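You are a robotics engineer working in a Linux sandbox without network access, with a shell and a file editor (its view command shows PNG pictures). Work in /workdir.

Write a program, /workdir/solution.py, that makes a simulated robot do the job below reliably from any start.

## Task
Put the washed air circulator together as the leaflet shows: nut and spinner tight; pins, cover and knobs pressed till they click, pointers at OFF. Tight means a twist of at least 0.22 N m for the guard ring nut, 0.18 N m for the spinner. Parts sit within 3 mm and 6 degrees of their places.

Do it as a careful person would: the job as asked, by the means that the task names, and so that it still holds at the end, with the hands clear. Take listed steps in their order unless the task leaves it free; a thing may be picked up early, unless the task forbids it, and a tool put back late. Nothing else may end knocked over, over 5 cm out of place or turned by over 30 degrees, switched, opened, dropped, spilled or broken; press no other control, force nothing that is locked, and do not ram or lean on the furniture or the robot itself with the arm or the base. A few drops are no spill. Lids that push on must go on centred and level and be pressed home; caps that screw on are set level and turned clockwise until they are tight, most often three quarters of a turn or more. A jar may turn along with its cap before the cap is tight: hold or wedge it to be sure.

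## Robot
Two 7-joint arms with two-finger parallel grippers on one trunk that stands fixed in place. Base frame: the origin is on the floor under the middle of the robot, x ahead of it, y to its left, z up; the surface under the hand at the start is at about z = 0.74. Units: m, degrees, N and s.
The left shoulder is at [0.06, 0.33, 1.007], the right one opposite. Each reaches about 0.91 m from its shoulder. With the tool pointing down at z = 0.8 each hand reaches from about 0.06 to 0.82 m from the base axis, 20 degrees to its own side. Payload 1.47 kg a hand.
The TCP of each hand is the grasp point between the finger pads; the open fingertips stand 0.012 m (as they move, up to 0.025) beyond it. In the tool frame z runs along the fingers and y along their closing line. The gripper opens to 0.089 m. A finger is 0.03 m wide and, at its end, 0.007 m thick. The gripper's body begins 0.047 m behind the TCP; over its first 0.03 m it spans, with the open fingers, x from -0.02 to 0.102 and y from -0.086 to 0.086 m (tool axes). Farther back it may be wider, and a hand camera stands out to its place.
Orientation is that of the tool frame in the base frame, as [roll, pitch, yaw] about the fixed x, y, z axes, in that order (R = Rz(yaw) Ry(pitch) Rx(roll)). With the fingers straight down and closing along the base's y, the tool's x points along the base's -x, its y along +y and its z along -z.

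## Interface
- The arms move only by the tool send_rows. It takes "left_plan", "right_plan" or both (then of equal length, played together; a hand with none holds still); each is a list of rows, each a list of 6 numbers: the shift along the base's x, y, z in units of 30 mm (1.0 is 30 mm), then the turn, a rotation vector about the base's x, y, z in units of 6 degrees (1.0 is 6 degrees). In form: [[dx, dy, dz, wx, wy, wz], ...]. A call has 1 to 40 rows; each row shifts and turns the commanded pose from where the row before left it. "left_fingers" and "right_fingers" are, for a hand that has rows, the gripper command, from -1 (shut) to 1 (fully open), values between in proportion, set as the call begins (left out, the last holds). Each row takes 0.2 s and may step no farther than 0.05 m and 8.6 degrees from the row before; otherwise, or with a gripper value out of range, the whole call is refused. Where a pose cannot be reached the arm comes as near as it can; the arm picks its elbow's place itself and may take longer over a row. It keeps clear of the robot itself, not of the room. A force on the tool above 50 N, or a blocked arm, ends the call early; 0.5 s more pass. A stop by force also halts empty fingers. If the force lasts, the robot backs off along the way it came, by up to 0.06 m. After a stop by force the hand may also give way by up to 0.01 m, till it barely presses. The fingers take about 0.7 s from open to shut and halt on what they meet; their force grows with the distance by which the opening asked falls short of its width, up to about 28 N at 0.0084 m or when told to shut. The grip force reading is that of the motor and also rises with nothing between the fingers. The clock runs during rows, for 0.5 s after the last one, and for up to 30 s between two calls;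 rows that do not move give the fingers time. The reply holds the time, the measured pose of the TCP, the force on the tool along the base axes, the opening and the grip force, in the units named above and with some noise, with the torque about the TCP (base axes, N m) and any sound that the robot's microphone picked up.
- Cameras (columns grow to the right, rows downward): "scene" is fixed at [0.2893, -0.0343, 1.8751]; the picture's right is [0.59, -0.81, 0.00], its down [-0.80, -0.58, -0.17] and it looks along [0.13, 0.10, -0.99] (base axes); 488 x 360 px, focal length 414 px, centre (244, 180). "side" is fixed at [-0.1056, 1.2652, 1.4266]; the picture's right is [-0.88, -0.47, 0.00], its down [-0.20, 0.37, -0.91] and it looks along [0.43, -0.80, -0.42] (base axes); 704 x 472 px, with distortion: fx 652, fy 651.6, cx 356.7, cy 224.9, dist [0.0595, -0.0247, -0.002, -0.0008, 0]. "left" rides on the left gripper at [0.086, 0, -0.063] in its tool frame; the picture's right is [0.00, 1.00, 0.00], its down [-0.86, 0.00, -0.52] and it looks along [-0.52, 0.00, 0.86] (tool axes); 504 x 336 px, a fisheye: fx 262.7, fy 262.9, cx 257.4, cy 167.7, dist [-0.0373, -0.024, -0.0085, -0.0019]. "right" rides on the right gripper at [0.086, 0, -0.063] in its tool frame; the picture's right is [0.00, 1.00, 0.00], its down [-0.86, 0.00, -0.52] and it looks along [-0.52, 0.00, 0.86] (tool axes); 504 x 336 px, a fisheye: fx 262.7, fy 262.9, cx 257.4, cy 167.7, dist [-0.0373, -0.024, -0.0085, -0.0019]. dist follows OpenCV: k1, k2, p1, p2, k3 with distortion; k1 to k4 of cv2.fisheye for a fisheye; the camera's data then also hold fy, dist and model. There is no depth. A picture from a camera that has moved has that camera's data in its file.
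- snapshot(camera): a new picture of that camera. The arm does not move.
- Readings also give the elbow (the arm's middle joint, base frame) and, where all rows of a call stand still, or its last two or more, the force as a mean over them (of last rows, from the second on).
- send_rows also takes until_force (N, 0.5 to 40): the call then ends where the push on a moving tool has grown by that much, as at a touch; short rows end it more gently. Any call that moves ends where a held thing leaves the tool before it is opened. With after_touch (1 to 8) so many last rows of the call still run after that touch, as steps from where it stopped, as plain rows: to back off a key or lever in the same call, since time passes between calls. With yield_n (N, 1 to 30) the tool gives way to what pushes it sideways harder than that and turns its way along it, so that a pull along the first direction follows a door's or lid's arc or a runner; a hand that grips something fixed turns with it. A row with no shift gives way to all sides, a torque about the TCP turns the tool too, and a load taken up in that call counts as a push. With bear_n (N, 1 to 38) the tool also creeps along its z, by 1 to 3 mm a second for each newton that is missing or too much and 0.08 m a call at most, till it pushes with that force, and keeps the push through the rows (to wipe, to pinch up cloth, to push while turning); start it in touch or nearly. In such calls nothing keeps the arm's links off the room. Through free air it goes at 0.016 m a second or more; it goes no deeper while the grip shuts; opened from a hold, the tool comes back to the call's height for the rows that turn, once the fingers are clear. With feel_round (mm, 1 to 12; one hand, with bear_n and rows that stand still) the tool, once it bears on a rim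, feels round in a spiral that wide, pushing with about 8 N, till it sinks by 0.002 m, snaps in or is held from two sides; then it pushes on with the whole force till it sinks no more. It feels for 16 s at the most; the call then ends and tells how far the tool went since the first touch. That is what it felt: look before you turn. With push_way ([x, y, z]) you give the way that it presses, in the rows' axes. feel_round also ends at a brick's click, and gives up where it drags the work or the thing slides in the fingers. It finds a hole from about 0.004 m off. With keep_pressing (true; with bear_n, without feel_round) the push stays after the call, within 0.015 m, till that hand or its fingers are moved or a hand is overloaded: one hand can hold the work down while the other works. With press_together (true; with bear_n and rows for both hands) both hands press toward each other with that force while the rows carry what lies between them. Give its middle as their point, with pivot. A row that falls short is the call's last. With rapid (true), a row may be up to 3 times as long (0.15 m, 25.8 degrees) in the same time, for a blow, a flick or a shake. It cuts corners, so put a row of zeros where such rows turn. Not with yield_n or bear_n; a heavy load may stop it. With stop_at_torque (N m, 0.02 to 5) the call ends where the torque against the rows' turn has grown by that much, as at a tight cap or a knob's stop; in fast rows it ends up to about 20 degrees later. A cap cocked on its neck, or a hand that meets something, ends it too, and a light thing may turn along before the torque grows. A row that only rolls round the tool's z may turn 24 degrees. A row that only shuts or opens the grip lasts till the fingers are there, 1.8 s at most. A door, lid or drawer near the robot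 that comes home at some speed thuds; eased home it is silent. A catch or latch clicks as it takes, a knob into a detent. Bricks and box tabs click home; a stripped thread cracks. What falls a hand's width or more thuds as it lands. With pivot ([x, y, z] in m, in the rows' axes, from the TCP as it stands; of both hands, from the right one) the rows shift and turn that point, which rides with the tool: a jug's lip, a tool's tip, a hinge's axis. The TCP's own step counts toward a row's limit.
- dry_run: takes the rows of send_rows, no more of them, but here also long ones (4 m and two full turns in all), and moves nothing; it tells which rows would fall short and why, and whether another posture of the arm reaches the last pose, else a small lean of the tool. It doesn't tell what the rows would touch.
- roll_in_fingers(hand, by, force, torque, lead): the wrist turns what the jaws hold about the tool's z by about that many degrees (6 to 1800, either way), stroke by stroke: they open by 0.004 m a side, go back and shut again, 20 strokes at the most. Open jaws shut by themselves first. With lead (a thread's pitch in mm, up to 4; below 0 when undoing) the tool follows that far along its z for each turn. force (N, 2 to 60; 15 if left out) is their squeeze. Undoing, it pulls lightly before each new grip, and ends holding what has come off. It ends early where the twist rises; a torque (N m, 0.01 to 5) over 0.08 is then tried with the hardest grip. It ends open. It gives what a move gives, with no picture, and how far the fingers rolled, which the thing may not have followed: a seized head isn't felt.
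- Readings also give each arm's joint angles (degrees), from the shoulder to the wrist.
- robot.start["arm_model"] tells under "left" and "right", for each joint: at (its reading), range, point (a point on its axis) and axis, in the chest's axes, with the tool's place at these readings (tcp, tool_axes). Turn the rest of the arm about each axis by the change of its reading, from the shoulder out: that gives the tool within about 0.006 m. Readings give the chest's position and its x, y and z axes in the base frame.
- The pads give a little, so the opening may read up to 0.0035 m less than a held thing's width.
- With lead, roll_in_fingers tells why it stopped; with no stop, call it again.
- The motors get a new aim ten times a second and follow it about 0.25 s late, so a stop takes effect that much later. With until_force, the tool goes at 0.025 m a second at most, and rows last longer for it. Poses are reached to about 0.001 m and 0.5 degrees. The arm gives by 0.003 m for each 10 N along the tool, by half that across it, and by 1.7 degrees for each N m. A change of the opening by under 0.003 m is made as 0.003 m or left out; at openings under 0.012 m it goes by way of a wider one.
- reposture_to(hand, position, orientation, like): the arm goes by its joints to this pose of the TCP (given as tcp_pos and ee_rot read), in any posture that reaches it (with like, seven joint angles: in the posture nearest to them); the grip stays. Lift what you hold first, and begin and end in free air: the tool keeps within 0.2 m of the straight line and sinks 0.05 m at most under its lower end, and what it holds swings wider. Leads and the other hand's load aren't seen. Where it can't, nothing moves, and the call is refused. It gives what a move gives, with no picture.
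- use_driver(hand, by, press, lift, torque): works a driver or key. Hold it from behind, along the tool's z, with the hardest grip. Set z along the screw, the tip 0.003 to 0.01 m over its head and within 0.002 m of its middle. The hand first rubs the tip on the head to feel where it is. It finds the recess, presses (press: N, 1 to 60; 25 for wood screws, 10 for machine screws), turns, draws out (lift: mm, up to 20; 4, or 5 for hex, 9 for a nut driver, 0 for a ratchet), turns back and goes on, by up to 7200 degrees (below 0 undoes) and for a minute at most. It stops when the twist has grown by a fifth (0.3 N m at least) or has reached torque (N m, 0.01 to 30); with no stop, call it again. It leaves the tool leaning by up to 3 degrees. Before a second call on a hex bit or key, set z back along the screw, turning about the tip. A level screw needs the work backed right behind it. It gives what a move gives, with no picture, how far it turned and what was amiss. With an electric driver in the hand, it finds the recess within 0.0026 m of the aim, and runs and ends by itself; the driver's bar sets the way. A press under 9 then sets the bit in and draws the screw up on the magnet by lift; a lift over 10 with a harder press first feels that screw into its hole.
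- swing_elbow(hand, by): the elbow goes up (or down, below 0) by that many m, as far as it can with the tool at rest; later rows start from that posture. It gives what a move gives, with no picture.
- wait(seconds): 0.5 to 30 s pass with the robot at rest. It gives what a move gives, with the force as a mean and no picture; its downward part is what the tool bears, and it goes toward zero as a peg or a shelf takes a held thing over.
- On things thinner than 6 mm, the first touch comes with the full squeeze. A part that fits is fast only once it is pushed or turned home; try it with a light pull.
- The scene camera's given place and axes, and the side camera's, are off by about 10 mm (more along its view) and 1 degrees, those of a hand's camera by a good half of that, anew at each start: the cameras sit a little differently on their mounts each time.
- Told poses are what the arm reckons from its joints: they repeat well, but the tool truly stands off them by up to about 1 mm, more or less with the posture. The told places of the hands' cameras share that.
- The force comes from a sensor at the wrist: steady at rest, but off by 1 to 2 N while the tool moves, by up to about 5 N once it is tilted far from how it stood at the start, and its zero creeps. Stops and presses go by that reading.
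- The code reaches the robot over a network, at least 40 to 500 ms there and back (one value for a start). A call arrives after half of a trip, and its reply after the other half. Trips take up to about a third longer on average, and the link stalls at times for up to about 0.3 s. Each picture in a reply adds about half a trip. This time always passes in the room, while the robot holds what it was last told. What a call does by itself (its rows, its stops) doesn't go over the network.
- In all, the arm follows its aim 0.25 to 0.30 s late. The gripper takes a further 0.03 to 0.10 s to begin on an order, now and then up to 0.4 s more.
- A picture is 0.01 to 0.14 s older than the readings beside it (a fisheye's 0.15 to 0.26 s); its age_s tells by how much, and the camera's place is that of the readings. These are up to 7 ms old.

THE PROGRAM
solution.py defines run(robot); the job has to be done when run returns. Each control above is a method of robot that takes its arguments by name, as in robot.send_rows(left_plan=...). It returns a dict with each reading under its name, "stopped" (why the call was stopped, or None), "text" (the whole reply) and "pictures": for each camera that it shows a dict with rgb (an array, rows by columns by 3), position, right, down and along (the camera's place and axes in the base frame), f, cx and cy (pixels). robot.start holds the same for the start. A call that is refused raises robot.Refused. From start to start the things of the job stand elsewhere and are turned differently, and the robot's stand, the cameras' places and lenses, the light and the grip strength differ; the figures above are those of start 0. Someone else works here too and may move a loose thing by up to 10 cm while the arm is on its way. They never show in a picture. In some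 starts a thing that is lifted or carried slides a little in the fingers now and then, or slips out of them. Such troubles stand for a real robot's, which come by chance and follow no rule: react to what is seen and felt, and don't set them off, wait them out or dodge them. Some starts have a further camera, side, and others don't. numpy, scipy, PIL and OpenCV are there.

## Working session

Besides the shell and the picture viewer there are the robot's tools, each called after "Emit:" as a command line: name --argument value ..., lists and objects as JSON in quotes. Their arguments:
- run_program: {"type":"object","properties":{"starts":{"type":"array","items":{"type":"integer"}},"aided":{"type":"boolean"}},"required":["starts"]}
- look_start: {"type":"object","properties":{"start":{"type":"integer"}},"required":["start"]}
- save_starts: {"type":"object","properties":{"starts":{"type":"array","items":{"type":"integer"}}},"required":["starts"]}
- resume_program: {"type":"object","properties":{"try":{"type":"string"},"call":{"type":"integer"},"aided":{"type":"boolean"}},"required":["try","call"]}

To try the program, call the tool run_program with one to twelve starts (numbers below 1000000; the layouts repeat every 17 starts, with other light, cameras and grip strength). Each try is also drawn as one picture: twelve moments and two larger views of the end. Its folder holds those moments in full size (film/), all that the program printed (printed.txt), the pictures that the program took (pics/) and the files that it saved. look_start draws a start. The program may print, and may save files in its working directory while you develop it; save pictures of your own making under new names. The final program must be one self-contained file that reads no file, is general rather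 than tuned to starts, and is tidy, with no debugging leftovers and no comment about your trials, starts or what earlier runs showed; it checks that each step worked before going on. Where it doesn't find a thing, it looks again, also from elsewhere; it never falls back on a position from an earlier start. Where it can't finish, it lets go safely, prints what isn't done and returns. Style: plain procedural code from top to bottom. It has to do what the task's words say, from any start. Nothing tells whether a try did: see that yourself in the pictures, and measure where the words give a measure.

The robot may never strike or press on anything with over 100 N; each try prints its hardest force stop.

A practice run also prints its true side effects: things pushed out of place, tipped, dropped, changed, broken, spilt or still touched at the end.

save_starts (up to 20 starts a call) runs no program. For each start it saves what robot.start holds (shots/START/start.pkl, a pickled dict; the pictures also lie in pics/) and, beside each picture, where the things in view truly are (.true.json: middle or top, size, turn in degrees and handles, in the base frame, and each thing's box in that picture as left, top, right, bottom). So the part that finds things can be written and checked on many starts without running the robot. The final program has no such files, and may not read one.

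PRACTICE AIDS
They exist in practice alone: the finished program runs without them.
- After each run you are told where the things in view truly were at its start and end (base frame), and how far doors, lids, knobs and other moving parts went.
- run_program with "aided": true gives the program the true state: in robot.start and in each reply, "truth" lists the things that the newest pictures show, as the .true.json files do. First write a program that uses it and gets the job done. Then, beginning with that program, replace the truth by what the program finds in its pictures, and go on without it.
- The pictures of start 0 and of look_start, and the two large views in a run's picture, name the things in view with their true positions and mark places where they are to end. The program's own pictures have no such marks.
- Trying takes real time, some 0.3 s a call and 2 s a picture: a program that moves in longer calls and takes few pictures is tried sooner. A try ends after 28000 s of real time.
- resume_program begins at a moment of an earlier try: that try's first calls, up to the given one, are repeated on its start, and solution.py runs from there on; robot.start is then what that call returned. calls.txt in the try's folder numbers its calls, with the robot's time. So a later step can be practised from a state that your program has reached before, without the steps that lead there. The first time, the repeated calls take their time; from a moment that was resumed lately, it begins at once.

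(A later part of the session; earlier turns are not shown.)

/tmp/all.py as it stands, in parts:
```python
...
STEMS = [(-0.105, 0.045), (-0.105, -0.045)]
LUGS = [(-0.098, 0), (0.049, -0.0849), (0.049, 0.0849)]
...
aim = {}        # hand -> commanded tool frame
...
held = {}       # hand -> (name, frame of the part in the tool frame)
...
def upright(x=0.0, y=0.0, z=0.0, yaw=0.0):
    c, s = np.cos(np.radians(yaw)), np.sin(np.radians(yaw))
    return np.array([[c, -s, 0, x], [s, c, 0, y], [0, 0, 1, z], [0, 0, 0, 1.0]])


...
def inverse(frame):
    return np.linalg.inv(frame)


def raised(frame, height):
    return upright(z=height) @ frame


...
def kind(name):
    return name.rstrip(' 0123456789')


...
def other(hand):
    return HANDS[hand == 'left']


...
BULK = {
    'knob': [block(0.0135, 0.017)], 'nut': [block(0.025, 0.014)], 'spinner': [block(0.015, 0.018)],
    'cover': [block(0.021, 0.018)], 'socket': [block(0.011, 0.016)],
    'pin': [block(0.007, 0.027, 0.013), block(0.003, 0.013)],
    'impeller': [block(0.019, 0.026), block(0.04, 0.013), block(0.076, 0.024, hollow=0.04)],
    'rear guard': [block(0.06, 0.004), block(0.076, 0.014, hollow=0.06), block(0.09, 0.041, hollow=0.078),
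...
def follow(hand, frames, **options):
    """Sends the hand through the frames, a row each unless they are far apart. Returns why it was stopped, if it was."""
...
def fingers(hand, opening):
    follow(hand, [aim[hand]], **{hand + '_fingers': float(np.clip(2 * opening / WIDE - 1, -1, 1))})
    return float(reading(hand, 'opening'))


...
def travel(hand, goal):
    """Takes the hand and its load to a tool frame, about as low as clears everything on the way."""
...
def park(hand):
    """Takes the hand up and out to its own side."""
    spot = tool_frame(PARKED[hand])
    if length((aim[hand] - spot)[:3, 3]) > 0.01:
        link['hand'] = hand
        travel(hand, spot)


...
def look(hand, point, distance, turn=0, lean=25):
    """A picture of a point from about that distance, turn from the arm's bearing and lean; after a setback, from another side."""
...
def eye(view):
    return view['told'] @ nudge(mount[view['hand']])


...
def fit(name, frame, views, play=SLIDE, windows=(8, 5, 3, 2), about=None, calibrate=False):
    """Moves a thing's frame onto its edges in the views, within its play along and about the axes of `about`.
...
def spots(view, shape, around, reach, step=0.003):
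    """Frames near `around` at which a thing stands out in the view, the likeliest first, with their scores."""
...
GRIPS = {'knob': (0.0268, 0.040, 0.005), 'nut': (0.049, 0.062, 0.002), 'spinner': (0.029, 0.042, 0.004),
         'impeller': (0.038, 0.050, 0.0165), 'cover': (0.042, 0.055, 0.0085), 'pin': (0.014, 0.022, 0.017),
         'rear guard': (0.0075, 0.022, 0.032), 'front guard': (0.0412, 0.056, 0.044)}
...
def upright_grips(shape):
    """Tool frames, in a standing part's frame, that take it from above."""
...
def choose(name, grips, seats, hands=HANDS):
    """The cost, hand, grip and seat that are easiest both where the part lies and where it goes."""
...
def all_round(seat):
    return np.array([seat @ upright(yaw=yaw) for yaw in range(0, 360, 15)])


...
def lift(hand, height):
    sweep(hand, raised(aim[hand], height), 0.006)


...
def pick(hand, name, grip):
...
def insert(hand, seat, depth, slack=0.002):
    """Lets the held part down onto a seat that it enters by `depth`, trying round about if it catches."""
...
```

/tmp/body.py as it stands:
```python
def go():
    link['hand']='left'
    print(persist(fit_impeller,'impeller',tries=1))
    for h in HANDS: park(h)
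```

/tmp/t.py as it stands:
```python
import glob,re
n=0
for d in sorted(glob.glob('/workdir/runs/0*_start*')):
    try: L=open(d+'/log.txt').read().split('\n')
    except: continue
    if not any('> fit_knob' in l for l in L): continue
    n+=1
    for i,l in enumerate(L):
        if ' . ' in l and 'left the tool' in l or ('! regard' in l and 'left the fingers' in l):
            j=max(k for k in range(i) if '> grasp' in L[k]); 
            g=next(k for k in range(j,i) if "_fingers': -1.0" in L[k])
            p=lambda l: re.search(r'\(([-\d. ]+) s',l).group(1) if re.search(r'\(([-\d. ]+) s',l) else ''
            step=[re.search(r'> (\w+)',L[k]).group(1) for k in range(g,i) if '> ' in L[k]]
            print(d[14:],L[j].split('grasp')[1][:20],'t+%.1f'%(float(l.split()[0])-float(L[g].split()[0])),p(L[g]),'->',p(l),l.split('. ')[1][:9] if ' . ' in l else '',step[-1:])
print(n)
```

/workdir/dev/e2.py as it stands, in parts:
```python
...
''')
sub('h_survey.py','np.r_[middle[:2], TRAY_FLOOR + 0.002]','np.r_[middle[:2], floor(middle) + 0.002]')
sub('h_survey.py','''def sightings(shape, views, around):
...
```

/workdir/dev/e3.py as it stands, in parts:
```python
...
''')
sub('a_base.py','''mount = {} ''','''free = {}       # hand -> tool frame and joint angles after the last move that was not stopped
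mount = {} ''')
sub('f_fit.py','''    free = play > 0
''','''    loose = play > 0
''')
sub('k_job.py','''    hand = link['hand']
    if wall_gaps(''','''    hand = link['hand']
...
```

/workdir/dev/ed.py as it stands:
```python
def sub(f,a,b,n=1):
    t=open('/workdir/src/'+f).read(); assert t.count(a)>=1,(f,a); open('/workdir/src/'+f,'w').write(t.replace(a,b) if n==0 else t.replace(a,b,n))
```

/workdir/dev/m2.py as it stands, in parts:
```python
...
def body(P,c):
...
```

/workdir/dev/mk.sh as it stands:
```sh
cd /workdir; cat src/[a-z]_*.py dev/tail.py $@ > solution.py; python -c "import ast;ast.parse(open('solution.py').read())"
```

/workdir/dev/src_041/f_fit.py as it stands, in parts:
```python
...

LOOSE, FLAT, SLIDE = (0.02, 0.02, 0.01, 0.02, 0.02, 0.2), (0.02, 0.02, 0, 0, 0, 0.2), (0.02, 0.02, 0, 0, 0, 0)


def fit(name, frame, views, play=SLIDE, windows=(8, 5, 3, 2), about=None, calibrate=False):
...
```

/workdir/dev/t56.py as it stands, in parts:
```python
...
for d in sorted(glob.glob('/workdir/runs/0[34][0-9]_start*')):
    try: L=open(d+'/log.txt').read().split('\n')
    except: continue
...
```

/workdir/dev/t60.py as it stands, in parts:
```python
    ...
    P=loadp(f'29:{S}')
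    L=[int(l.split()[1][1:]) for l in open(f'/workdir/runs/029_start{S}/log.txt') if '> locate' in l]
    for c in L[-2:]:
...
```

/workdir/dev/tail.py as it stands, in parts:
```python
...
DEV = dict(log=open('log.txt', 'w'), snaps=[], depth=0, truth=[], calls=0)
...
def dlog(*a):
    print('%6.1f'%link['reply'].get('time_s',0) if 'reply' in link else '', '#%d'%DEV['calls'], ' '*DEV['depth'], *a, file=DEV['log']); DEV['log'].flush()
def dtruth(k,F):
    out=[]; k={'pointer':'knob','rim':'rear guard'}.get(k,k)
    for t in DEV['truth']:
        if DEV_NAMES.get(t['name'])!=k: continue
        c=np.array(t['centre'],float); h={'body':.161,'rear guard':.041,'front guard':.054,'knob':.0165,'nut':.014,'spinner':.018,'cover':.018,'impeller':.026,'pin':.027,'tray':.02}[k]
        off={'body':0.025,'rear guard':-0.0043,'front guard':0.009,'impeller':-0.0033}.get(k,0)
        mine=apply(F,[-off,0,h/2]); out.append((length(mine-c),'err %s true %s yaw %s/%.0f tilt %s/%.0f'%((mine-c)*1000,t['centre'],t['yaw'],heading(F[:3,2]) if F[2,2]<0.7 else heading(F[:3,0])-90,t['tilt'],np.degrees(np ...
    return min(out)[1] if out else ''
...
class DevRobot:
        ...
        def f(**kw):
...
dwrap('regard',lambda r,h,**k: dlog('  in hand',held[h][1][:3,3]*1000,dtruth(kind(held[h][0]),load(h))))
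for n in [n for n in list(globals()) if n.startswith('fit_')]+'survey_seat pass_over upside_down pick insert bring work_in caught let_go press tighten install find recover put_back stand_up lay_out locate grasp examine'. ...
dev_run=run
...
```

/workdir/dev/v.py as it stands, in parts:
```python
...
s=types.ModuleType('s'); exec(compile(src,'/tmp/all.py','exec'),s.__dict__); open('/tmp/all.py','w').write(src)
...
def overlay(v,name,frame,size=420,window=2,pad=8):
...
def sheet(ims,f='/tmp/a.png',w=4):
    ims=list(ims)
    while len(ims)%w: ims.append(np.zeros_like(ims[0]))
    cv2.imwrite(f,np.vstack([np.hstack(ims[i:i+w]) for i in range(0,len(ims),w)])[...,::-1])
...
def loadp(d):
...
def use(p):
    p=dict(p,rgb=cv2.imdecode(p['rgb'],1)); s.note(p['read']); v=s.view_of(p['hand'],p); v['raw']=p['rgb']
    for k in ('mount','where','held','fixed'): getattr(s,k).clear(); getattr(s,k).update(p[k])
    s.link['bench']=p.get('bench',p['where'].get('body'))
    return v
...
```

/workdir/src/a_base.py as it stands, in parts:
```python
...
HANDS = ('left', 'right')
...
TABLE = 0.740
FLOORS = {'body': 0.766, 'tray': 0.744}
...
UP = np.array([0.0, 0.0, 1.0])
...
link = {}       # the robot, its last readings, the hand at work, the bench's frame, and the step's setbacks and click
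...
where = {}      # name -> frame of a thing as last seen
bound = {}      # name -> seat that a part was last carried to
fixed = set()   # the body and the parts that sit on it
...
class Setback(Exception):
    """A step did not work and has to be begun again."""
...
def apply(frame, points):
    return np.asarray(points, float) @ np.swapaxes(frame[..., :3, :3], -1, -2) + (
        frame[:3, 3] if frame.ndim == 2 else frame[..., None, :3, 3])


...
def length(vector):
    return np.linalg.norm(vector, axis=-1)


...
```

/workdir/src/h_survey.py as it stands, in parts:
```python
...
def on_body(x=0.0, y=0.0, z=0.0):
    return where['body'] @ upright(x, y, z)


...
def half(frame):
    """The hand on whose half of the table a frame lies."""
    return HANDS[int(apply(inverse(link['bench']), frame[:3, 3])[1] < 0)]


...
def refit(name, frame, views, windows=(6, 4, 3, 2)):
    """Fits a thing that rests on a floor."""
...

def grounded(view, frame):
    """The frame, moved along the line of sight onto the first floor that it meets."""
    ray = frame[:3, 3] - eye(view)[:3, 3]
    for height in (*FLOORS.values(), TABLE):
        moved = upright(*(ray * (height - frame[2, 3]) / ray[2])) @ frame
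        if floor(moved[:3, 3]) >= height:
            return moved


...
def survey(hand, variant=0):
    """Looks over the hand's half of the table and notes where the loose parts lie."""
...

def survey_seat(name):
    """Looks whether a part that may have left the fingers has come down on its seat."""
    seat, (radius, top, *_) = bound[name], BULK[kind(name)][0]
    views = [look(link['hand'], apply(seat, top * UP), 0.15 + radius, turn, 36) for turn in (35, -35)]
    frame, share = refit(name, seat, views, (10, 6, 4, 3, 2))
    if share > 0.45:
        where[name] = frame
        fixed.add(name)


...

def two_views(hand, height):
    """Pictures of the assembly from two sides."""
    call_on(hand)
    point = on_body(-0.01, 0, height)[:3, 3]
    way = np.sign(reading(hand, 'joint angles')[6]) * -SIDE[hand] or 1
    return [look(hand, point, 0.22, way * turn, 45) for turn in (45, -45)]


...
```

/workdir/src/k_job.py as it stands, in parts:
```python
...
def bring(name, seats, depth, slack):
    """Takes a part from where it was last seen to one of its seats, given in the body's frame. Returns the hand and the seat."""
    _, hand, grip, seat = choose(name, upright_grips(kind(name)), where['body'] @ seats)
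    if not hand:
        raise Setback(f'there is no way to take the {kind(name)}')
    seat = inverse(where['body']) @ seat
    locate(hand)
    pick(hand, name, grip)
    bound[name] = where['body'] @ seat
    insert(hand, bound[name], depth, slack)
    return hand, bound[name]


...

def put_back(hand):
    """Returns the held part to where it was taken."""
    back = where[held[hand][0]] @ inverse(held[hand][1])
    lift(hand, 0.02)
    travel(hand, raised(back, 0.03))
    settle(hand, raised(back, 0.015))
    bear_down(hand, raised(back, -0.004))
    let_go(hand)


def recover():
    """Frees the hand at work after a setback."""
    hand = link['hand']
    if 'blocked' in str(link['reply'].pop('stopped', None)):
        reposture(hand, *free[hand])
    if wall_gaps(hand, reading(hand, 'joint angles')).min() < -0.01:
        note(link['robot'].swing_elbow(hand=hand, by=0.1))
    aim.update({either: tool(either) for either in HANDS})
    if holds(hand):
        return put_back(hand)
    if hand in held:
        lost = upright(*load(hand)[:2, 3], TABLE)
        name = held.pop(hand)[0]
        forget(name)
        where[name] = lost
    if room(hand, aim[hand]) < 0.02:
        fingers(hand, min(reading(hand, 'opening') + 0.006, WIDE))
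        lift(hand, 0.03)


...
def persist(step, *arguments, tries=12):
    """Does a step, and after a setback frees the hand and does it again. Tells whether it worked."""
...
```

```bash
cd /workdir; sed -i "s/g=next(k for k in range(j,i) if \"_fingers': -1.0\" in L\[k\])/g=next((k for k in range(j,i) if \"_fingers': -1.0\" in L[k]),j)/" /tmp/t.py; python /tmp/t.py
```

```text
023_start7  right pin 2 0.014 t+117.8 0.4459 -0.2121 0.7874 -> 0.6667 0.0020 0.9560 send l 6  ['recover']
023_start9  right pin 3 0.02667 t+4.2 0.5591 -0.2520 0.7795 -> 0.5644 -0.2512 0.8558 repo r 0  []
025_start12  right front guard 0 t+1.9 0.6936 -0.2529 0.8159 -> 0.6934 -0.2529 0.8458 send r 6  ['regard']
025_start12  right front guard 0 t+3.6 0.6925 -0.2538 0.8163 -> 0.6917 -0.2538 0.9437 send r 7  ['insert']
025_start2  right pin 3 0.014 0 t+17.5  -> 0.4498 -0.1833 0.7821 send r 1  ['grasp']
025_start8  left rear guard 0.0 t+4.5 0.4302 0.4131 0.8014 -> 0.4309 0.4127 0.9749 send l 7  ['insert']
025_start8  left rear guard 0.0 t+4.0 0.4348 0.5425 0.8006 -> 0.4345 0.5420 0.9695 send l 7  ['insert']
029_start24  right pin 3 0.014 0 t+7.1 0.4398 -0.2632 0.7817 -> 0.6421 -0.2014 0.8268 repo r 0  []
030_start48  right pin 3 0.014 0 t+17.8  -> 0.5964 -0.2778 0.7764 send r 1  ['grasp']
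034_start51  left impeller 0.038 t+3.9 0.3670 0.3403 0.7852 -> 0.3666 0.3403 0.9343 send l 8  ['insert']
034_start57  right front guard 0 t+4.4 0.6755 -0.1912 0.8161 -> 0.6753 -0.1912 0.9399 send r 8  ['insert']
034_start59  left impeller 0.038 t+4.5 0.3658 0.3424 0.7848 -> 0.3658 0.3425 0.9712 send l 8  ['insert']
038_start151  right front guard 0 t+4.1 0.6935 -0.2533 0.8158 -> 0.6930 -0.2530 0.9691 send r 8  ['insert']
038_start151  right front guard 0 t+2.3 0.6915 -0.2509 0.8163 -> 0.6916 -0.2516 0.8469 send r 6  ['regard']
039_start157  right front guard 0 t+6.1 0.6417 -0.2534 0.8150 -> 0.6423 -0.2530 1.0150 send r 8  ['insert']
039_start168  left knob 1 0.0268 t+6.6 0.5496 -0.1439 0.7757 -> 0.5699 0.1202 0.8773 repo l 0  ['insert']
040_start170  right front guard 0 t+3.9 0.4902 -0.2042 0.8122 -> 0.4891 -0.2046 0.9352 send r 8  ['insert']
041_start181  left cover 0.042 t+7.6 0.6019 -0.0995 0.7789 -> 0.6698 0.0894 0.9769 send l 2  ['insert']
051_start194  left cover 0.042 t+7.7 0.5220 -0.0981 0.7769 -> 0.6124 0.0908 0.9966 repo l 0  ['insert']
145
```

```bash
cd /workdir/dev; cat > /tmp/lib.py <<'E'
import sys; sys.path.insert(0,'/workdir/dev')
from v import *
import re,collections
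order=['knob 1','knob 2','rear guard','nut','impeller','spinner','front guard','pin 1','pin 2','pin 3','cover']
def seat(n):
    w=s.where; U=s.upright
    if 'knob' in n: return w['body']@U(*s.STEMS[int(n[-1])-1],0.028)
    if n.startswith('pin'): return w['front guard']@U(*s.LUGS[int(n[-1])-1],0.006)
    if n=='cover': return s.raised(w['front guard'],0.048)
    if n=='front guard': return s.raised(w['rear guard'],0.036)
    return w['body']@U(z={'rear guard':.1,'nut':.11,'impeller':.124,'spinner':.157}[n])
def sighted(view,frame,height):
    ray=frame[:3,3]-s.eye(view)[:3,3]
    return s.upright(*(ray*(height-frame[2,3])/ray[2]))@frame
def search(n,vs,play=(0.01,0.01,0.01,0.3,0.3,0)):
    st=seat(n)
    G=[st]+[sighted(vs[0],f,st[2,3]+r) for f,_ in s.spots(vs[0],s.kind(n),st,0.09)[:3] for r in (0.01,0,-0.01,-0.02,-0.03)]
    return max((s.fit(n,g,vs,play,(10,6,4,3,2)) for g in G),key=lambda f:f[1])
tilt=lambda F: np.degrees(np.arccos(np.clip(F[2,2],-1,1)))
E
cat > /tmp/t.py <<'E'
exec(open('/tmp/lib.py').read())
P=loadp('51:194'); K=sorted(P)
for c in (1176,1230,1284,1338):
    vs=[use(P[k]) for k in K[K.index(c)-1:K.index(c)+1]]; t=time.time()
    F,q=search('cover',vs); print(c,(F-seat('cover'))[:3,3]*1000,tilt(F),q,time.time()-t)
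sheet([overlay(v,'cover',F) for v in vs],w=2)
R=collections.defaultdict(list)
for d in sorted(glob.glob('/workdir/runs/04[01]_start*'))[::2]:
    L=open(d+'/log.txt').read().split('\n'); P=loadp(d); K=sorted(P)
    for l in L:
        if '> locate' not in l: continue
        c=int(re.search(r'#(\d+)',l).group(1)); ks=[k for k in K if k>c][:2]
        if len(ks)<2: continue
        vs=[use(P[k]) for k in ks]
        nxt=next((n for n in order if n not in s.fixed),None)
        if nxt and 'guard' not in nxt and len(R[nxt])<12:
            F,q=search(nxt,vs); R[nxt].append((round(q,2),np.round((F-seat(nxt))[:3,3]*1000).tolist(),round(tilt(F))))
for n in R: print(n,[(float(a),b,c) for a,b,c in sorted(R[n])[::-1][:3]])
E
python /tmp/t.py
```

```text
1176 [3.25 1.98 4.32] 7.069392113992431 0.9375 1.308863878250122
1230 [ 4.04 -2.28  4.88] 13.705739950150832 0.925 1.363722801208496
1284 [2.66 1.7  4.46] 6.090257000936649 0.8875 1.3172721862792969
1338 [3.2  2.72 5.2 ] 10.660163285505012 0.9375 1.3178598880767822
knob 1 [(0.77, [37.0, 45.0, 76.0], 34), (0.76, [-12.0, 84.0, 46.0], 39), (0.74, [-17.0, 81.0, 51.0], 50)]
knob 2 [(0.99, [1.0, 91.0, 1.0], 4), (0.97, [-0.0, 89.0, -2.0], 1), (0.95, [1.0, 90.0, -0.0], 1)]
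nut [(0.46, [13.0, -2.0, -143.0], 16), (0.39, [20.0, -61.0, 17.0], 46), (0.39, [-2.0, 90.0, -35.0], 21)]
impeller [(0.55, [1.0, -18.0, -56.0], 39), (0.53, [77.0, 87.0, -29.0], 52), (0.47, [46.0, 90.0, -22.0], 17)]
spinner [(0.68, [11.0, -160.0, -160.0], 37), (0.29, [10.0, 1.0, -9.0], 20), (0.28, [-7.0, 10.0, -15.0], 4)]
pin 1 [(0.5, [-5.0, -4.0, 3.0], 31), (0.5, [-7.0, 8.0, -17.0], 24), (0.48, [-7.0, -3.0, -2.0], 31)]
pin 2 [(0.76, [157.0, -34.0, -76.0], 30), (0.65, [-3.0, -6.0, -6.0], 31), (0.64, [135.0, -27.0, -64.0], 34)]
pin 3 [(0.73, [1.0, 12.0, -13.0], 38), (0.62, [10.0, -2.0, -1.0], 43), (0.52, [-6.0, 5.0, -2.0], 30)]
cover [(0.54, [-1.0, -1.0, -8.0], 4), (0.54, [-7.0, -45.0, -35.0], 11), (0.54, [-11.0, -36.0, -22.0], 30)]
```

View /tmp/a.png

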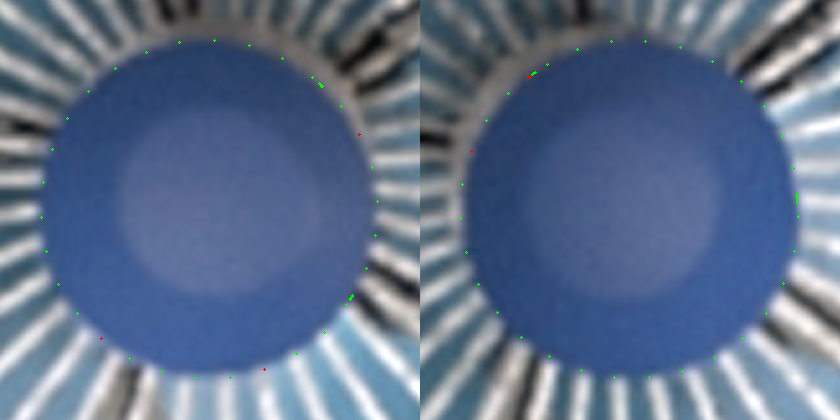

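```bash
cd /workdir/dev; python - <<'E'
from ed import sub
t=open('/workdir/src/h_survey.py').read()
a=t.index('def survey_seat'); b=t.index('def two_views')
open('/workdir/src/h_survey.py','w').write(t[:a]+t[b:])
sub('h_survey.py','''def grounded(view, frame):
    """The frame, moved along the line of sight onto the first floor that it meets."""
    ray = frame[:3, 3] - eye(view)[:3, 3]
    for height in (*FLOORS.values(), TABLE):
        moved = upright(*(ray * (height - frame[2, 3]) / ray[2])) @ frame
''','''def at_height(view, frame, height):
    """The frame, moved along the line of sight to a height."""
    ray = frame[:3, 3] - eye(view)[:3, 3]
    return upright(*(ray * (height - frame[2, 3]) / ray[2])) @ frame


def grounded(view, frame):
    """The frame, moved along the line of sight onto the first floor that it meets."""
    for height in (*FLOORS.values(), TABLE):
        moved = at_height(view, frame, height)
''')
sub('a_base.py','''bound = {}      # name -> seat that a part was last carried to''','''trips = {}      # name -> frames from and to which a part was last carried''')
sub('k_job.py','''    bound[name] = where['body'] @ seat
    insert(hand, bound[name], depth, slack)
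    return hand, bound[name]
''','''    seat = where['body'] @ seat
    trips[name] = where[name], seat
    insert(hand, seat, depth, slack)
    return hand, seat
''')
t=open('/workdir/src/k_job.py').read()
a=t.index('def put_back'); b=t.index('def recover')
put=t[a:b]; t=t[:a]+t[b:]
open('/workdir/src/k_job.py','w').write(t)
open('/workdir/src/i_search.py','w').write('''# ---------------------------------------------------------------- finding a part, also one that has fallen

'''+put+'''def take_off(name, frame):
    """Takes a part that lies loose on the assembly back to where it came from."""
    middle = BULK[name][0][1] / 2 * UP
    where[name] = upright(*(apply(frame, middle) - middle))
    _, hand, grip, home = choose(name, upright_grips(name), all_round(trips[name][0]))
    if not hand:
        raise Setback(f'there is no way to take the {name} off the assembly')
    pick(hand, name, grip)
    where[name] = home
    put_back(hand)


def survey_assembly(name):
    """Looks whether a part that may have left the fingers has come down on its seat, or beside it."""
    seat, (radius, top, *_) = trips[name][1], BULK[kind(name)][0]
    views = [look(link['hand'], apply(seat, top * UP), 0.15 + radius, turn, 36) for turn in (35, -35)]
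    frame, share = refit(name, seat, views, (10, 6, 4, 3, 2))
    if share > 0.45 and ('guard' in name or length((frame - seat)[:3, 3]) < 0.0025):
        where[name] = frame
        fixed.add(name)
    elif name in ('nut', 'impeller', 'spinner', 'cover'):
        guesses = [seat] + [at_height(view, frame, seat[2, 3] + rise) for view in views
                            for frame, _ in spots(view, name, seat, 0.09)[:2] for rise in np.arange(-0.05, 0.035, 0.012)]
        frame, share = max((fit(name, guess, views, ASKEW, (10, 6, 4, 3, 2)) for guess in guesses), key=lambda found: found[1])
        if share > 0.6 and length((frame - seat)[:2, 3]) < 0.09 and frame[2, 3] > on_body(z=0.09)[2, 3]:
            take_off(name, frame)


def find(name):
    """Surveys the table until the part shows, unless it sits on the body."""
    if name in trips and name not in fixed:
        survey_assembly(name)
    if name in fixed:
        return
    hand = half(where[name]) if name in where else 'right'
    for variant in range(6):
        survey(hand, variant // 2)
        if name in where:
            return
        hand = other(hand)
    raise Setback(f'the {kind(name)} is not to be seen')


''')
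sub('f_fit.py','''(0.02, 0.02, 0, 0, 0, 0)
''','''(0.02, 0.02, 0, 0, 0, 0)
ASKEW = (0.01, 0.01, 0.01, 0.3, 0.3, 0)
''')
E
sed -i 's/survey_seat pass_over/survey_assembly take_off pass_over/; s/^dmute(.sightings.);/dmute("survey_assembly"); &/' tail.py
cat >> tail.py <<'E'
dev_take_off=take_off
def take_off(name,frame):
    dlog('take_off',name,(frame-trips[name][1])[:3,3]*1000,dtruth(name,frame)); DEV['mute']=False
    return dev_take_off(name,frame)
E
ls ../src; grep -n "> insert\|in hand" ../runs/051_start194/log.txt | cut -c1-90 | head -50
cat > /tmp/b.py <<'E'
def go():
    link.update(hand='left',setbacks=1,clicked=False); trips['cover']=where['cover'],raised(where['front guard'],0.048)
    recover()
    print(persist(fit_cover,'cover',tries=3))
    for h in HANDS: park(h)
E
python res.py 51:194 1166 /tmp/b.py
```

```text
a_base.py
b_arm.py
c_room.py
d_move.py
e_see.py
f_fit.py
g_find.py
h_survey.py
i_handle.py
i_search.py
j_pins.py
j_turn.py
k_job.py
96: 158.9 #88        in hand [-5.8 -0.1 31.6] err [ 0.1  0.4 -0.8] true [0.459, -0.061, 0.
98: 161.5 #89     > insert left 0.01 0.002
106: 167.3 #93        in hand [-5.8 -0.1 31.6] err [ 0.3 -0.1 -0.5] true [0.509, 0.138, 0.
204: 297.2 #177        in hand [-0.6  0.3 29.7] err [-1.2 -0.9  0.2] true [0.469, -0.143, 
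206: 299.9 #178     > insert right 0.01 0.002
214: 304.7 #182        in hand [-0.6  0.3 29.7] err [-0.1 -0.9 -0.6] true [0.507, 0.047, 0
304: 417.4 #252        in hand [  0.1 -85.7  56.9] err [ 0.8 -0.2  0.8] true [0.627, 0.435
306: 420.1 #253     > insert left 0.018 0.002
314: 428.2 #257        in hand [ -1.1 -84.2  62.7] err [0.1 0.  0.5] true [0.616, 0.09, 0.
376: 517.8 #309        in hand [-9.3 -0.1 27.1] err [-0.3 -1.4  0. ] true [0.687, -0.079, 
378: 520.5 #310     > insert right 0.008 0.002
386: 526.5 #314        in hand [-9.3 -0.1 27.1] err [-0.6 -1.1 -0.2] true [0.613, 0.091, 0
534: 807.4 #436        in hand [-0.8  0.2 40.8] err [ 0.6 -1.5  0. ] true [0.511, 0.344, 0
536: 810.0 #437     > insert left 0.037 0.002
544: 818.0 #441        in hand [-0.8  0.2 40.8] err [-1.   0.8 -0.2] true [0.611, 0.09, 0.
611: 909.7 #497        in hand [-3.8  0.1 30.3] err [ 0.3 -0.2  0. ] true [0.613, -0.078, 
613: 912.4 #498     > insert left 0.004 0.0015
621: 919.8 #502        in hand [-3.8  0.1 30.3] err [ 0.   0.  -0.4] true [0.613, 0.092, 0
747:1158.5 #606        in hand [-20.    0.2  67.5] err [-0.9 -1.5  1.1] true [0.624, -0.25
749:1161.5 #607     > insert right 0.005 0.002
769:1168.2 #611        in hand [-20.    0.1  67.7] err [ 0.1 -0.7  0.7] true [0.602, 0.09,
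889:1328.7 #704       in hand [ 2.8 -0.2 39.4] err [-0.2 -1.1  0. ] true [0.651, -0.117, 0
891:1331.3 #705    > insert right 0.006 0.0025
899:1338.8 #709       in hand [ 2.8 -0.2 39.4] err [-0.9  0.   0.7] true [0.461, -0.213, 0
950:1405.5 #752       in hand [11.2  0.8 41.4] err [-0.7 -0.7 -0.5] true [0.461, -0.213, 0
952:1408.1 #753    > insert right 0.003 0.0015
960:1416.2 #757       in hand [11.2  0.8 41.4] err [ 0.4 -0.7 -0.3] true [0.513, 0.093, 0.
1103:1608.1 #878       in hand [ 3.4  0.  40.6] err [-2.2 -0.8 -0. ] true [0.655, -0.264, 
1105:1610.7 #879    > insert right 0.006 0.0025
1114:1618.6 #884       in hand [ 3.4  0.  40.6] err [ 0.3 -0.1  0.9] true [0.46, -0.213, 0
1167:1693.0 #930       in hand [-18.   -0.5  41.1] err [-0.3  1.4 -0.5] true [0.461, -0.21
1169:1695.7 #931    > insert left 0.003 0.0015
1177:1701.8 #935       in hand [-18.3  -0.4  42.3] err [-0.7  0.9 -0.6] true [0.661, 0.004
1290:1851.1 #1029       in hand [ 2.9  0.4 39.5] err [-1.7 -1.5  0. ] true [0.655, -0.192,
1292:1853.8 #1030    > insert right 0.006 0.0025
1301:1861.7 #1035       in hand [ 3.3  0.2 39.9] err [ 0.9 -0.2 -0.2] true [0.458, -0.213,
1372:1934.9 #1080       in hand [-14.5  -0.   41.6] err [-0.4  0.6 -0.5] true [0.461, -0.2
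1374:1937.6 #1081    > insert left 0.003 0.0015
1382:1946.4 #1085       in hand [-14.5  -0.   41.6] err [-0.1 -0.1 -0.6] true [0.663, 0.17
1496:2073.4 #1166        in hand [ 0.6  0.1 32.9] err [ 0.  -0.6  0. ] true [0.522, -0.098
1498:2076.1 #1167     > insert left 0.006 0.004
```

Emit:
resume_program --try "051_start194" --call 1169 --aided true

```text
start 194: the program ran to its end; ended at 2164 s after 49 calls; force stops 1, the hardest at 50 N; side effects: none; picture: runs/052_start194/film.png
truly, at the start (base frame, m): fan body middle [0.588, 0.091, 0.82], turned -90.0 degrees; rear guard middle [0.627, 0.437, 0.764], turned -90.0 degrees; fan impeller middle [0.519, 0.291, 0.757], turned -90.0 degrees; front guard middle [0.624, -0.252, 0.771], turned -90.0 degrees; guard ring nut middle [0.687, -0.079, 0.751], turned -90.0 degrees; spinner middle [0.612, -0.079, 0.753], turned -90.0 degrees; centre cover middle [0.523, -0.098, 0.753], turned -103.0 degrees; locking pin middle [0.442, -0.223, 0.751], turned 81.0 degrees; locking pin middle [0.444, -0.268, 0.751], turned 106.0 degrees; locking pin middle [0.49, -0.294, 0.751], turned 9.0 degrees; control knob middle [0.459, -0.061, 0.752], turned -163.0 degrees; control knob middle [0.469, -0.143, 0.752], turned -90.0 degrees; guard tray middle [0.581, -0.193, 0.75], turned -90.0 degrees
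truly, at the end (base frame, m): fan body middle [0.588, 0.091, 0.82], turned -91.0 degrees; rear guard middle [0.616, 0.09, 0.86], turned -91.0 degrees; fan impeller middle [0.611, 0.089, 0.877], turned 114.0 degrees; front guard middle [0.603, 0.091, 0.903], turned -91.0 degrees; guard ring nut middle [0.613, 0.091, 0.85], turned -94.0 degrees; spinner middle [0.613, 0.091, 0.899], turned -65.0 degrees; centre cover middle [0.612, 0.091, 0.932], turned -134.0 degrees; locking pin middle [0.662, 0.175, 0.886], turned 128.0 degrees; locking pin middle [0.66, 0.005, 0.886], turned 4.0 degrees; locking pin middle [0.514, 0.092, 0.886], turned 56.0 degrees; control knob middle [0.509, 0.137, 0.775], turned -91.0 degrees; control knob middle [0.507, 0.047, 0.775], turned -91.0 degrees; blade tray middle [0.59, 0.375, 0.746], turned -90.0 degrees
truly, parts that move: socket bar switch turns from -6 (shut) to 6 (open) degrees: -6 at the start, -6 to -6 on the way, -6 at the end
Setback: the fingers did not close on the cover
True
```

```bash
cd /workdir; d=$(ls -d runs/*_start194 | tail -1); grep -v " \. " $d/log.txt | grep -v "fit front guard" | cut -c1-170 | head -30
```

```text
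2081.1 #0  > recover
2081.1 #0  > fit_cover cover
2081.1 #0   > find cover
2081.1 #0    > survey_assembly cover
2093.4 #7     take_off cover [ 3.4 -2.   5.1] err [-0.8 -0.5 -0.1] true [0.617, 0.091, 0.938] yaw -139.0/-89 tilt 17/11
2093.4 #7     > take_off cover
2093.4 #7      choose cover cost 0.01 left (0.6162 0.0905 0.9614 s-75 l0) (0.5223 -0.0982 0.7765 s-106 l0)
2093.4 #7      > pick left cover
2101.9 #11       fit cover moved [0.1 1.6 0. ] share 0.47 err [-0.8  1.1 -0.1] true [0.617, 0.091, 0.938] yaw -139.0/-90 tilt 17/0
2101.9 #11       > grasp left cover 0.042
2115.3 #20        ! grasp Setback('the fingers did not close on the cover')
2115.3 #20       ! pick Setback('the fingers did not close on the cover')
2115.3 #20      ! take_off Setback('the fingers did not close on the cover')
2115.3 #20     ! survey_assembly Setback('the fingers did not close on the cover')
2115.3 #20    ! find Setback('the fingers did not close on the cover')
2115.3 #20   ! fit_cover Setback('the fingers did not close on the cover')
2115.3 #20  > recover
2118.5 #22  > fit_cover cover
2118.5 #22   > find cover
2118.5 #22    > survey_assembly cover
2132.3 #30   > press cover
2137.3 #33    fit cover moved [-0.4 -0.   0. ] share 0.79 err [-0.4  0.2 -1. ] true [0.612, 0.09, 0.934] yaw -134.0/-89 tilt 0/0
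```

```bash
cd /workdir; grep -E "#(1[2-9]|2[0-2]) " runs/052_start194/log.txt | cut -c1-250
```

```text
2104.8 #12        . send l 5 {'until_force': 6} (0.6165 0.0925 0.9828 s-75 l-0) F [-0.04, -0.06, -0.14] Tz -0.01 o 0.0549 q3 -1 q7 -52 q5 0 q6 74 ey 0.259  
2106.1 #13        . send l 2  (0.6166 0.0912 0.9788 s-75 l0) F [0.1, -0.1, 0.0] Tz 0.0 o 0.0549 q3 -1 q7 -52 q5 0 q6 74 ey 0.258  
2107.4 #14        . send l 2  (0.6157 0.0926 0.9750 s-75 l-0) F [0.0, 0.1, 0.2] Tz 0.0 o 0.0549 q3 -1 q7 -52 q5 0 q6 73 ey 0.259  
2108.7 #15        . send l 2  (0.6160 0.0926 0.9707 s-75 l-0) F [-0.2, -0.2, 0.0] Tz 0.0 o 0.0549 q3 -1 q7 -52 q5 0 q6 73 ey 0.259  
2110.0 #16        . send l 2  (0.6163 0.0918 0.9672 s-75 l-0) F [0.2, -0.2, 0.2] Tz -0.01 o 0.0549 q3 -1 q7 -52 q5 0 q6 72 ey 0.258  
2111.3 #17        . send l 2  (0.6164 0.0914 0.9627 s-75 l-0) F [-0.1, -0.1, -0.1] Tz -0.02 o 0.0549 q3 -1 q7 -52 q5 0 q6 72 ey 0.258  
2112.6 #18        . send l 2  (0.6162 0.0919 0.9619 s-75 l-0) F [-0.1, -0.4, 0.2] Tz -0.01 o 0.0549 q3 -1 q7 -52 q5 0 q6 71 ey 0.258  
2113.9 #19        . send l 2  (0.6166 0.0924 0.9611 s-75 l0) F [0.4, -0.1, 0.1] Tz -0.01 o 0.0549 q3 -1 q7 -52 q5 0 q6 71 ey 0.258  
2115.3 #20        . send l 1 {'left_fingers': -1.0} (0.6218 0.0949 0.9745 s-75 l0) F [0.58, 0.81, 4.68] Tz -0.02 o 0.0204 q3 -1 q7 -52 q5 0 q6 72 ey 0.260 stopped in row 1 (left hand): the force on the tool passed its limit at 50 N (the readings are 
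2115.3 #20        ! grasp Setback('the fingers did not close on the cover')
2115.3 #20       ! pick Setback('the fingers did not close on the cover')
2115.3 #20      ! take_off Setback('the fingers did not close on the cover')
2115.3 #20     ! survey_assembly Setback('the fingers did not close on the cover')
2115.3 #20    ! find Setback('the fingers did not close on the cover')
2115.3 #20   ! fit_cover Setback('the fingers did not close on the cover')
2115.3 #20  > recover
2116.6 #21   . send l 1 {'left_fingers': -0.4054054054054055} (0.6217 0.0951 0.9745 s-75 l1) F [0.0, -0.26, 0.29] Tz -0.01 o 0.0261 q3 -1 q7 -52 q5 0 q6 72 ey 0.260  
2118.5 #22   . send l 5  (0.6216 0.0949 1.0041 s-75 l1) F [0.2, -0.1, -0.2] Tz -0.01 o 0.0261 q3 -1 q7 -52 q5 0 q6 76 ey 0.260  
2118.5 #22  > fit_cover cover
2118.5 #22   > find cover
2118.5 #22    > survey_assembly cover
```

```bash
cd /workdir/dev; python - <<'E'
from ed import sub
sub('i_search.py','''choose(name, upright_grips(name), all_round(trips[name][0]))''','''choose(name, raised(upright_grips(name), -0.004), all_round(trips[name][0]))''')
sub('i_search.py','''"""Takes a part that lies loose on the assembly back to where it came from."""''','''"""Takes a part that lies loose on the assembly, with a deep grip as it may lie askew, back to where it came from."""''')
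E
python res.py 51:194 1166 /tmp/b.py
cat > /workdir/dev/last.sh <<'E'
cd /workdir; d=$(ls -d runs/*_start$1 | tail -1); grep -v " \. " $d/log.txt | grep -v "fit front guard\|fit rim\|fit tray\|fit body\|> let_go\|> regard\|> locate\|> bring\|> install\|! bring\|! install\|! fit_\|! find\|! survey\|! pick\|! take" | cut -c1-150 | head -${2:-30}
E
```

```text
(no output)
```

Emit:
resume_program --try "051_start194" --call 1169 --aided true

```text
start 194: the program ran to its end; ended at 2238 s after 91 calls; force stops 0; side effects: none; picture: runs/053_start194/film.png
truly, at the start (base frame, m): fan body middle [0.588, 0.091, 0.82], turned -90.0 degrees; rear guard middle [0.627, 0.437, 0.764], turned -90.0 degrees; fan impeller middle [0.519, 0.291, 0.757], turned -90.0 degrees; front guard middle [0.624, -0.252, 0.771], turned -90.0 degrees; guard ring nut middle [0.687, -0.079, 0.751], turned -90.0 degrees; spinner middle [0.612, -0.079, 0.753], turned -90.0 degrees; centre cover middle [0.523, -0.098, 0.753], turned -103.0 degrees; locking pin middle [0.442, -0.223, 0.751], turned 81.0 degrees; locking pin middle [0.444, -0.268, 0.751], turned 106.0 degrees; locking pin middle [0.49, -0.294, 0.751], turned 9.0 degrees; control knob middle [0.459, -0.061, 0.752], turned -163.0 degrees; control knob middle [0.469, -0.143, 0.752], turned -90.0 degrees; guard tray middle [0.581, -0.193, 0.75], turned -90.0 degrees
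truly, at the end (base frame, m): fan body middle [0.588, 0.091, 0.82], turned -91.0 degrees; rear guard middle [0.616, 0.09, 0.86], turned -91.0 degrees; fan impeller middle [0.611, 0.089, 0.877], turned 114.0 degrees; front guard middle [0.603, 0.091, 0.903], turned -91.0 degrees; spinner middle [0.613, 0.091, 0.899], turned -65.0 degrees; centre cover middle [0.612, 0.091, 0.932], turned -76.0 degrees; locking pin middle [0.662, 0.175, 0.885], turned 128.0 degrees; locking pin middle [0.66, 0.005, 0.886], turned 5.0 degrees; locking pin middle [0.514, 0.092, 0.886], turned 56.0 degrees; control knob middle [0.509, 0.137, 0.775], turned -91.0 degrees; control knob middle [0.507, 0.047, 0.775], turned -91.0 degrees; blade tray middle [0.59, 0.375, 0.746], turned -90.0 degrees
True
```

```bash
sh /workdir/dev/last.sh 194
```

```text
2080.8 #0  > recover
2080.8 #0   > put_back left
2104.9 #16  > fit_cover cover
2104.9 #16   > find cover
2104.9 #16    > survey_assembly cover
2119.3 #24    > survey right 0
2137.0 #32      seen cover(-98,-187)
2137.0 #32     choose cover cost 0.25 left (0.5207 -0.0991 0.7765 s-31 l0) (0.6128 0.0907 0.9565 s1 l0)
2155.2 #40     > pick left cover
2166.7 #45      fit cover moved [1.6 1.1 0. ] share 1.00 err [ 0.3 -0.   0. ] true [0.522, -0.098, 0.753] yaw -103.0/-91 tilt 0/0
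2166.7 #45      > grasp left cover 0.042
2179.2 #54       fit cover moved [ 0.3 -0.2  0. ] share 0.66 err [ 0.6 -0.3  0. ] true [0.522, -0.098, 0.753] yaw -103.0/-91 tilt 0/0
2179.2 #54        in hand [ 0.6  0.1 32.2] err [ 0.6 -0.3  0. ] true [0.522, -0.098, 0.753] yaw -103.0/-91 tilt 0/0
2181.9 #55     > insert left 0.006 0.004
2188.6 #59       fit cover moved [-0.  -0.2  0.1] share 0.68 err [ 0.3 -0.5 -0.1] true [0.613, 0.091, 0.951] yaw -75.0/-63 tilt 1/0
2188.6 #59       fit cover moved [-0.  -0.3  4.2] share 0.69 err [ 0.3 -0.6 -0. ] true [0.613, 0.091, 0.951] yaw -75.0/-63 tilt 1/0
2188.6 #59       fit cover moved [ 0.  -0.2  8.2] share 0.71 err [ 0.3 -0.5 -0. ] true [0.613, 0.091, 0.951] yaw -75.0/-63 tilt 1/0
2188.6 #59        in hand [ 0.6  0.1 32.2] err [ 0.3 -0.3 -0.2] true [0.613, 0.091, 0.951] yaw -75.0/-63 tilt 1/0
2205.6 #70   > press cover
2212.4 #75    fit cover moved [-0.4  0.7  0. ] share 0.81 err [-0.5  0.3 -1. ] true [0.613, 0.091, 0.934] yaw -75.0/-63 tilt 0/0
```

```bash
cd /workdir/dev; cat > drop.py <<'E'
# python drop.py RUN:START SNAP name "[(dx,dy,h),...]"
import sys,subprocess
run,snap,name,drops=sys.argv[1:5]
open('/tmp/b.py','w').write('''
NAME=%r; DROPS=%s
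real_insert=insert
def insert(hand, seat, depth, slack=0.002):
    if DROPS and held[hand][0]==NAME and seat[2,3]>0.765:
        dx,dy,h=DROPS.pop(0)
        travel(hand, upright(dx/1000,dy/1000,h/1000) @ seat @ inverse(held[hand][1])); w=GRIPS[kind(NAME)][0]
        fingers(hand,w+0.003); follow(hand,[aim[hand]]*4); lift(hand,0.03); fingers(hand,0); snap(hand)
        dlog('DROPPED',(dx,dy,h),dtruth(kind(NAME),seat)); raise Setback('dropped')
    return real_insert(hand, seat, depth, slack)
def go():
    link.update(hand=list(held)[0],setbacks=1,clicked=False)
    step=globals()['fit_'+kind(NAME).replace(' ','_')]
    globals()['tighten']=lambda *a: None
    while True:
        n=len(DROPS); recover()
        ok=persist(step,NAME,tries=4); print(ok,len(DROPS))
        if not DROPS and ok or len(DROPS)==n: break
        if ok: break
''' % (name,drops))
subprocess.run(['python','res.py',run,snap,'/tmp/b.py'])
E
python drop.py 51:194 1166 cover "[(4,1,40),(-6,-3,40),(0,-40,50),(0,-22,45)]"
```

```text
(no output)
```

Emit:
resume_program --try "051_start194" --call 1166 --aided true

```text
start 194: the program ran to its end; ended at 2207 s after 79 calls; force stops 0; side effects: none; picture: runs/054_start194/film.png
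truly, at the start (base frame, m): fan body middle [0.588, 0.091, 0.82], turned -90.0 degrees; rear guard middle [0.627, 0.437, 0.764], turned -90.0 degrees; fan impeller middle [0.519, 0.291, 0.757], turned -90.0 degrees; front guard middle [0.624, -0.252, 0.771], turned -90.0 degrees; guard ring nut middle [0.687, -0.079, 0.751], turned -90.0 degrees; spinner middle [0.612, -0.079, 0.753], turned -90.0 degrees; centre cover middle [0.523, -0.098, 0.753], turned -103.0 degrees; locking pin middle [0.442, -0.223, 0.751], turned 81.0 degrees; locking pin middle [0.444, -0.268, 0.751], turned 106.0 degrees; locking pin middle [0.49, -0.294, 0.751], turned 9.0 degrees; control knob middle [0.459, -0.061, 0.752], turned -163.0 degrees; control knob middle [0.469, -0.143, 0.752], turned -90.0 degrees; guard tray middle [0.581, -0.193, 0.75], turned -90.0 degrees
truly, at the end (base frame, m): fan body middle [0.588, 0.091, 0.82], turned -91.0 degrees; rear guard middle [0.616, 0.09, 0.86], turned -91.0 degrees; fan impeller middle [0.611, 0.089, 0.877], turned 114.0 degrees; front guard middle [0.603, 0.091, 0.903], turned -91.0 degrees; guard ring nut middle [0.613, 0.091, 0.85], turned -94.0 degrees; spinner middle [0.613, 0.091, 0.899], turned -65.0 degrees; centre cover middle [0.612, 0.091, 0.932], turned -47.0 degrees; locking pin middle [0.662, 0.175, 0.885], turned 128.0 degrees; locking pin middle [0.66, 0.005, 0.886], turned 5.0 degrees; locking pin middle [0.514, 0.092, 0.886], turned 56.0 degrees; control knob middle [0.509, 0.137, 0.775], turned -91.0 degrees; control knob middle [0.507, 0.047, 0.775], turned -91.0 degrees; fan leaflet middle [0.87, -0.028, 0.873], turned -85.0 degrees; guard tray middle [0.58, -0.194, 0.75], turned -90.0 degrees; blade tray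 middle [0.59, 0.375, 0.746], turned -90.0 degrees
truly, parts that move: socket bar switch turns from -6 (shut) to 6 (open) degrees: -6 at the start, -6 to -6 on the way, -6 at the end
Setback: dropped
True 3
```

```bash
sh /workdir/dev/last.sh 194 400 | grep "DROPPED\|take_off c.*err\|!\|seen\|press" | head -30
```

```text
2110.7 #24      seen cover(-98,-187)
2169.9 #56     DROPPED (4, 1, 40) err [-0.2  0.6 -1. ] true [0.613, 0.09, 0.934] yaw -47.0/-59 tilt 0/0
2181.6 #63   > press cover
```

```bash
cd /workdir/dev; python - <<'E'
t=open('drop.py').read()
t=t.replace('''def go():''','''real_find=find
def find(name):
    real_find(name)
    if name in fixed and DROPS:
        dlog('DROPPED ... on its seat'); fixed.discard(name); take_off(name,where[name]); del trips[name]; real_find(name)
def go():''').replace("if not DROPS and ok or len(DROPS)==n: break\n        if ok: break","if ok or len(DROPS)==n and not any(kind(NAME)==kind(w) for w in where): break\n        if len(DROPS)==n: break")
open('drop.py','w').write(t)
E
python drop.py 51:194 1166 cover "[(8,1,30),(-7,-5,30),(0,-45,50),(0,-22,45)]"
```

```text
(no output)
```

Emit:
resume_program --try "051_start194" --call 1166 --aided true

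```text
start 194: the program ran to its end; ended at 2833 s after 425 calls; force stops 0; side effects: none; picture: runs/055_start194/film.png
truly, at the start (base frame, m): fan body middle [0.588, 0.091, 0.82], turned -90.0 degrees; rear guard middle [0.627, 0.437, 0.764], turned -90.0 degrees; fan impeller middle [0.519, 0.291, 0.757], turned -90.0 degrees; front guard middle [0.624, -0.252, 0.771], turned -90.0 degrees; guard ring nut middle [0.687, -0.079, 0.751], turned -90.0 degrees; spinner middle [0.612, -0.079, 0.753], turned -90.0 degrees; centre cover middle [0.523, -0.098, 0.753], turned -103.0 degrees; locking pin middle [0.442, -0.223, 0.751], turned 81.0 degrees; locking pin middle [0.444, -0.268, 0.751], turned 106.0 degrees; locking pin middle [0.49, -0.294, 0.751], turned 9.0 degrees; control knob middle [0.459, -0.061, 0.752], turned -163.0 degrees; control knob middle [0.469, -0.143, 0.752], turned -90.0 degrees; guard tray middle [0.581, -0.193, 0.75], turned -90.0 degrees
truly, at the end (base frame, m): fan body middle [0.588, 0.091, 0.82], turned -91.0 degrees; rear guard middle [0.616, 0.091, 0.86], turned -91.0 degrees; fan impeller middle [0.611, 0.089, 0.877], turned 114.0 degrees; front guard middle [0.604, 0.09, 0.903], turned -91.0 degrees; guard ring nut middle [0.613, 0.091, 0.85], turned -94.0 degrees; spinner middle [0.613, 0.091, 0.899], turned -65.0 degrees; centre cover middle [0.611, 0.088, 0.944], turned -77.0 degrees; locking pin middle [0.662, 0.175, 0.885], turned 128.0 degrees; locking pin middle [0.514, 0.092, 0.886], turned 56.0 degrees; control knob middle [0.509, 0.137, 0.775], turned -91.0 degrees; control knob middle [0.507, 0.047, 0.775], turned -91.0 degrees; blade tray middle [0.59, 0.375, 0.746], turned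 -90.0 degrees
truly, parts that move: socket bar switch turns from -6 (shut) to 6 (open) degrees: -6 at the start, -6 to -6 on the way, -6 at the end
Setback: dropped
Setback: dropped
Setback: the fingers did not close on the cover
Setback: the cover is not to be seen
False 2
Setback: the cover is not to be seen
Setback: the cover is not to be seen
Setback: the cover is not to be seen
Setback: the cover is not to be seen
False 2
```

```bash
sh /workdir/dev/last.sh 194 400 | grep "DROPPED\|take_off c.*err\|!\|seen\|press" | head -30
```

```text
2111.2 #24      seen cover(-98,-187)
2168.6 #56     DROPPED (8, 1, 30) err [-36.4   1.2   6. ] true [0.649, 0.089, 0.927] yaw -101.0/-58 tilt 18/0
2180.1 #63     take_off cover [32.5 -1.6 -2.1] err [ 0.5 -0.9  2.7] true [0.649, 0.089, 0.927] yaw -101.0/-54 tilt 18/30
2243.8 #99      seen cover(-101,-181)
2306.3 #134     DROPPED (-7, -5, 30) err [ 3.9  3.7 -5. ] true [0.609, 0.087, 0.938] yaw -112.0/-59 tilt 21/0
2317.6 #141     take_off cover [-6.9 -6.8  8.9] err [0.4 0.1 2.6] true [0.609, 0.087, 0.938] yaw -112.0/-61 tilt 21/31
2341.1 #154        ! grasp Setback('the fingers did not close on the cover')
2372.3 #172      seen
2387.1 #180      seen
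2399.3 #188      seen
2413.5 #196      seen
2426.3 #204      seen
2440.3 #212      seen
2468.2 #226      seen
2476.7 #231      seen
2489.8 #239      seen
2503.9 #247      seen
2519.3 #255      seen
2531.8 #263      seen
2561.6 #277      seen
2576.9 #285      seen
2589.3 #293      seen
2604.4 #301      seen
2618.1 #309      seen
2631.7 #317      seen
2661.5 #331      seen
2675.8 #339      seen
2688.5 #347      seen
2703.5 #355      seen
2717.7 #363      seen
```

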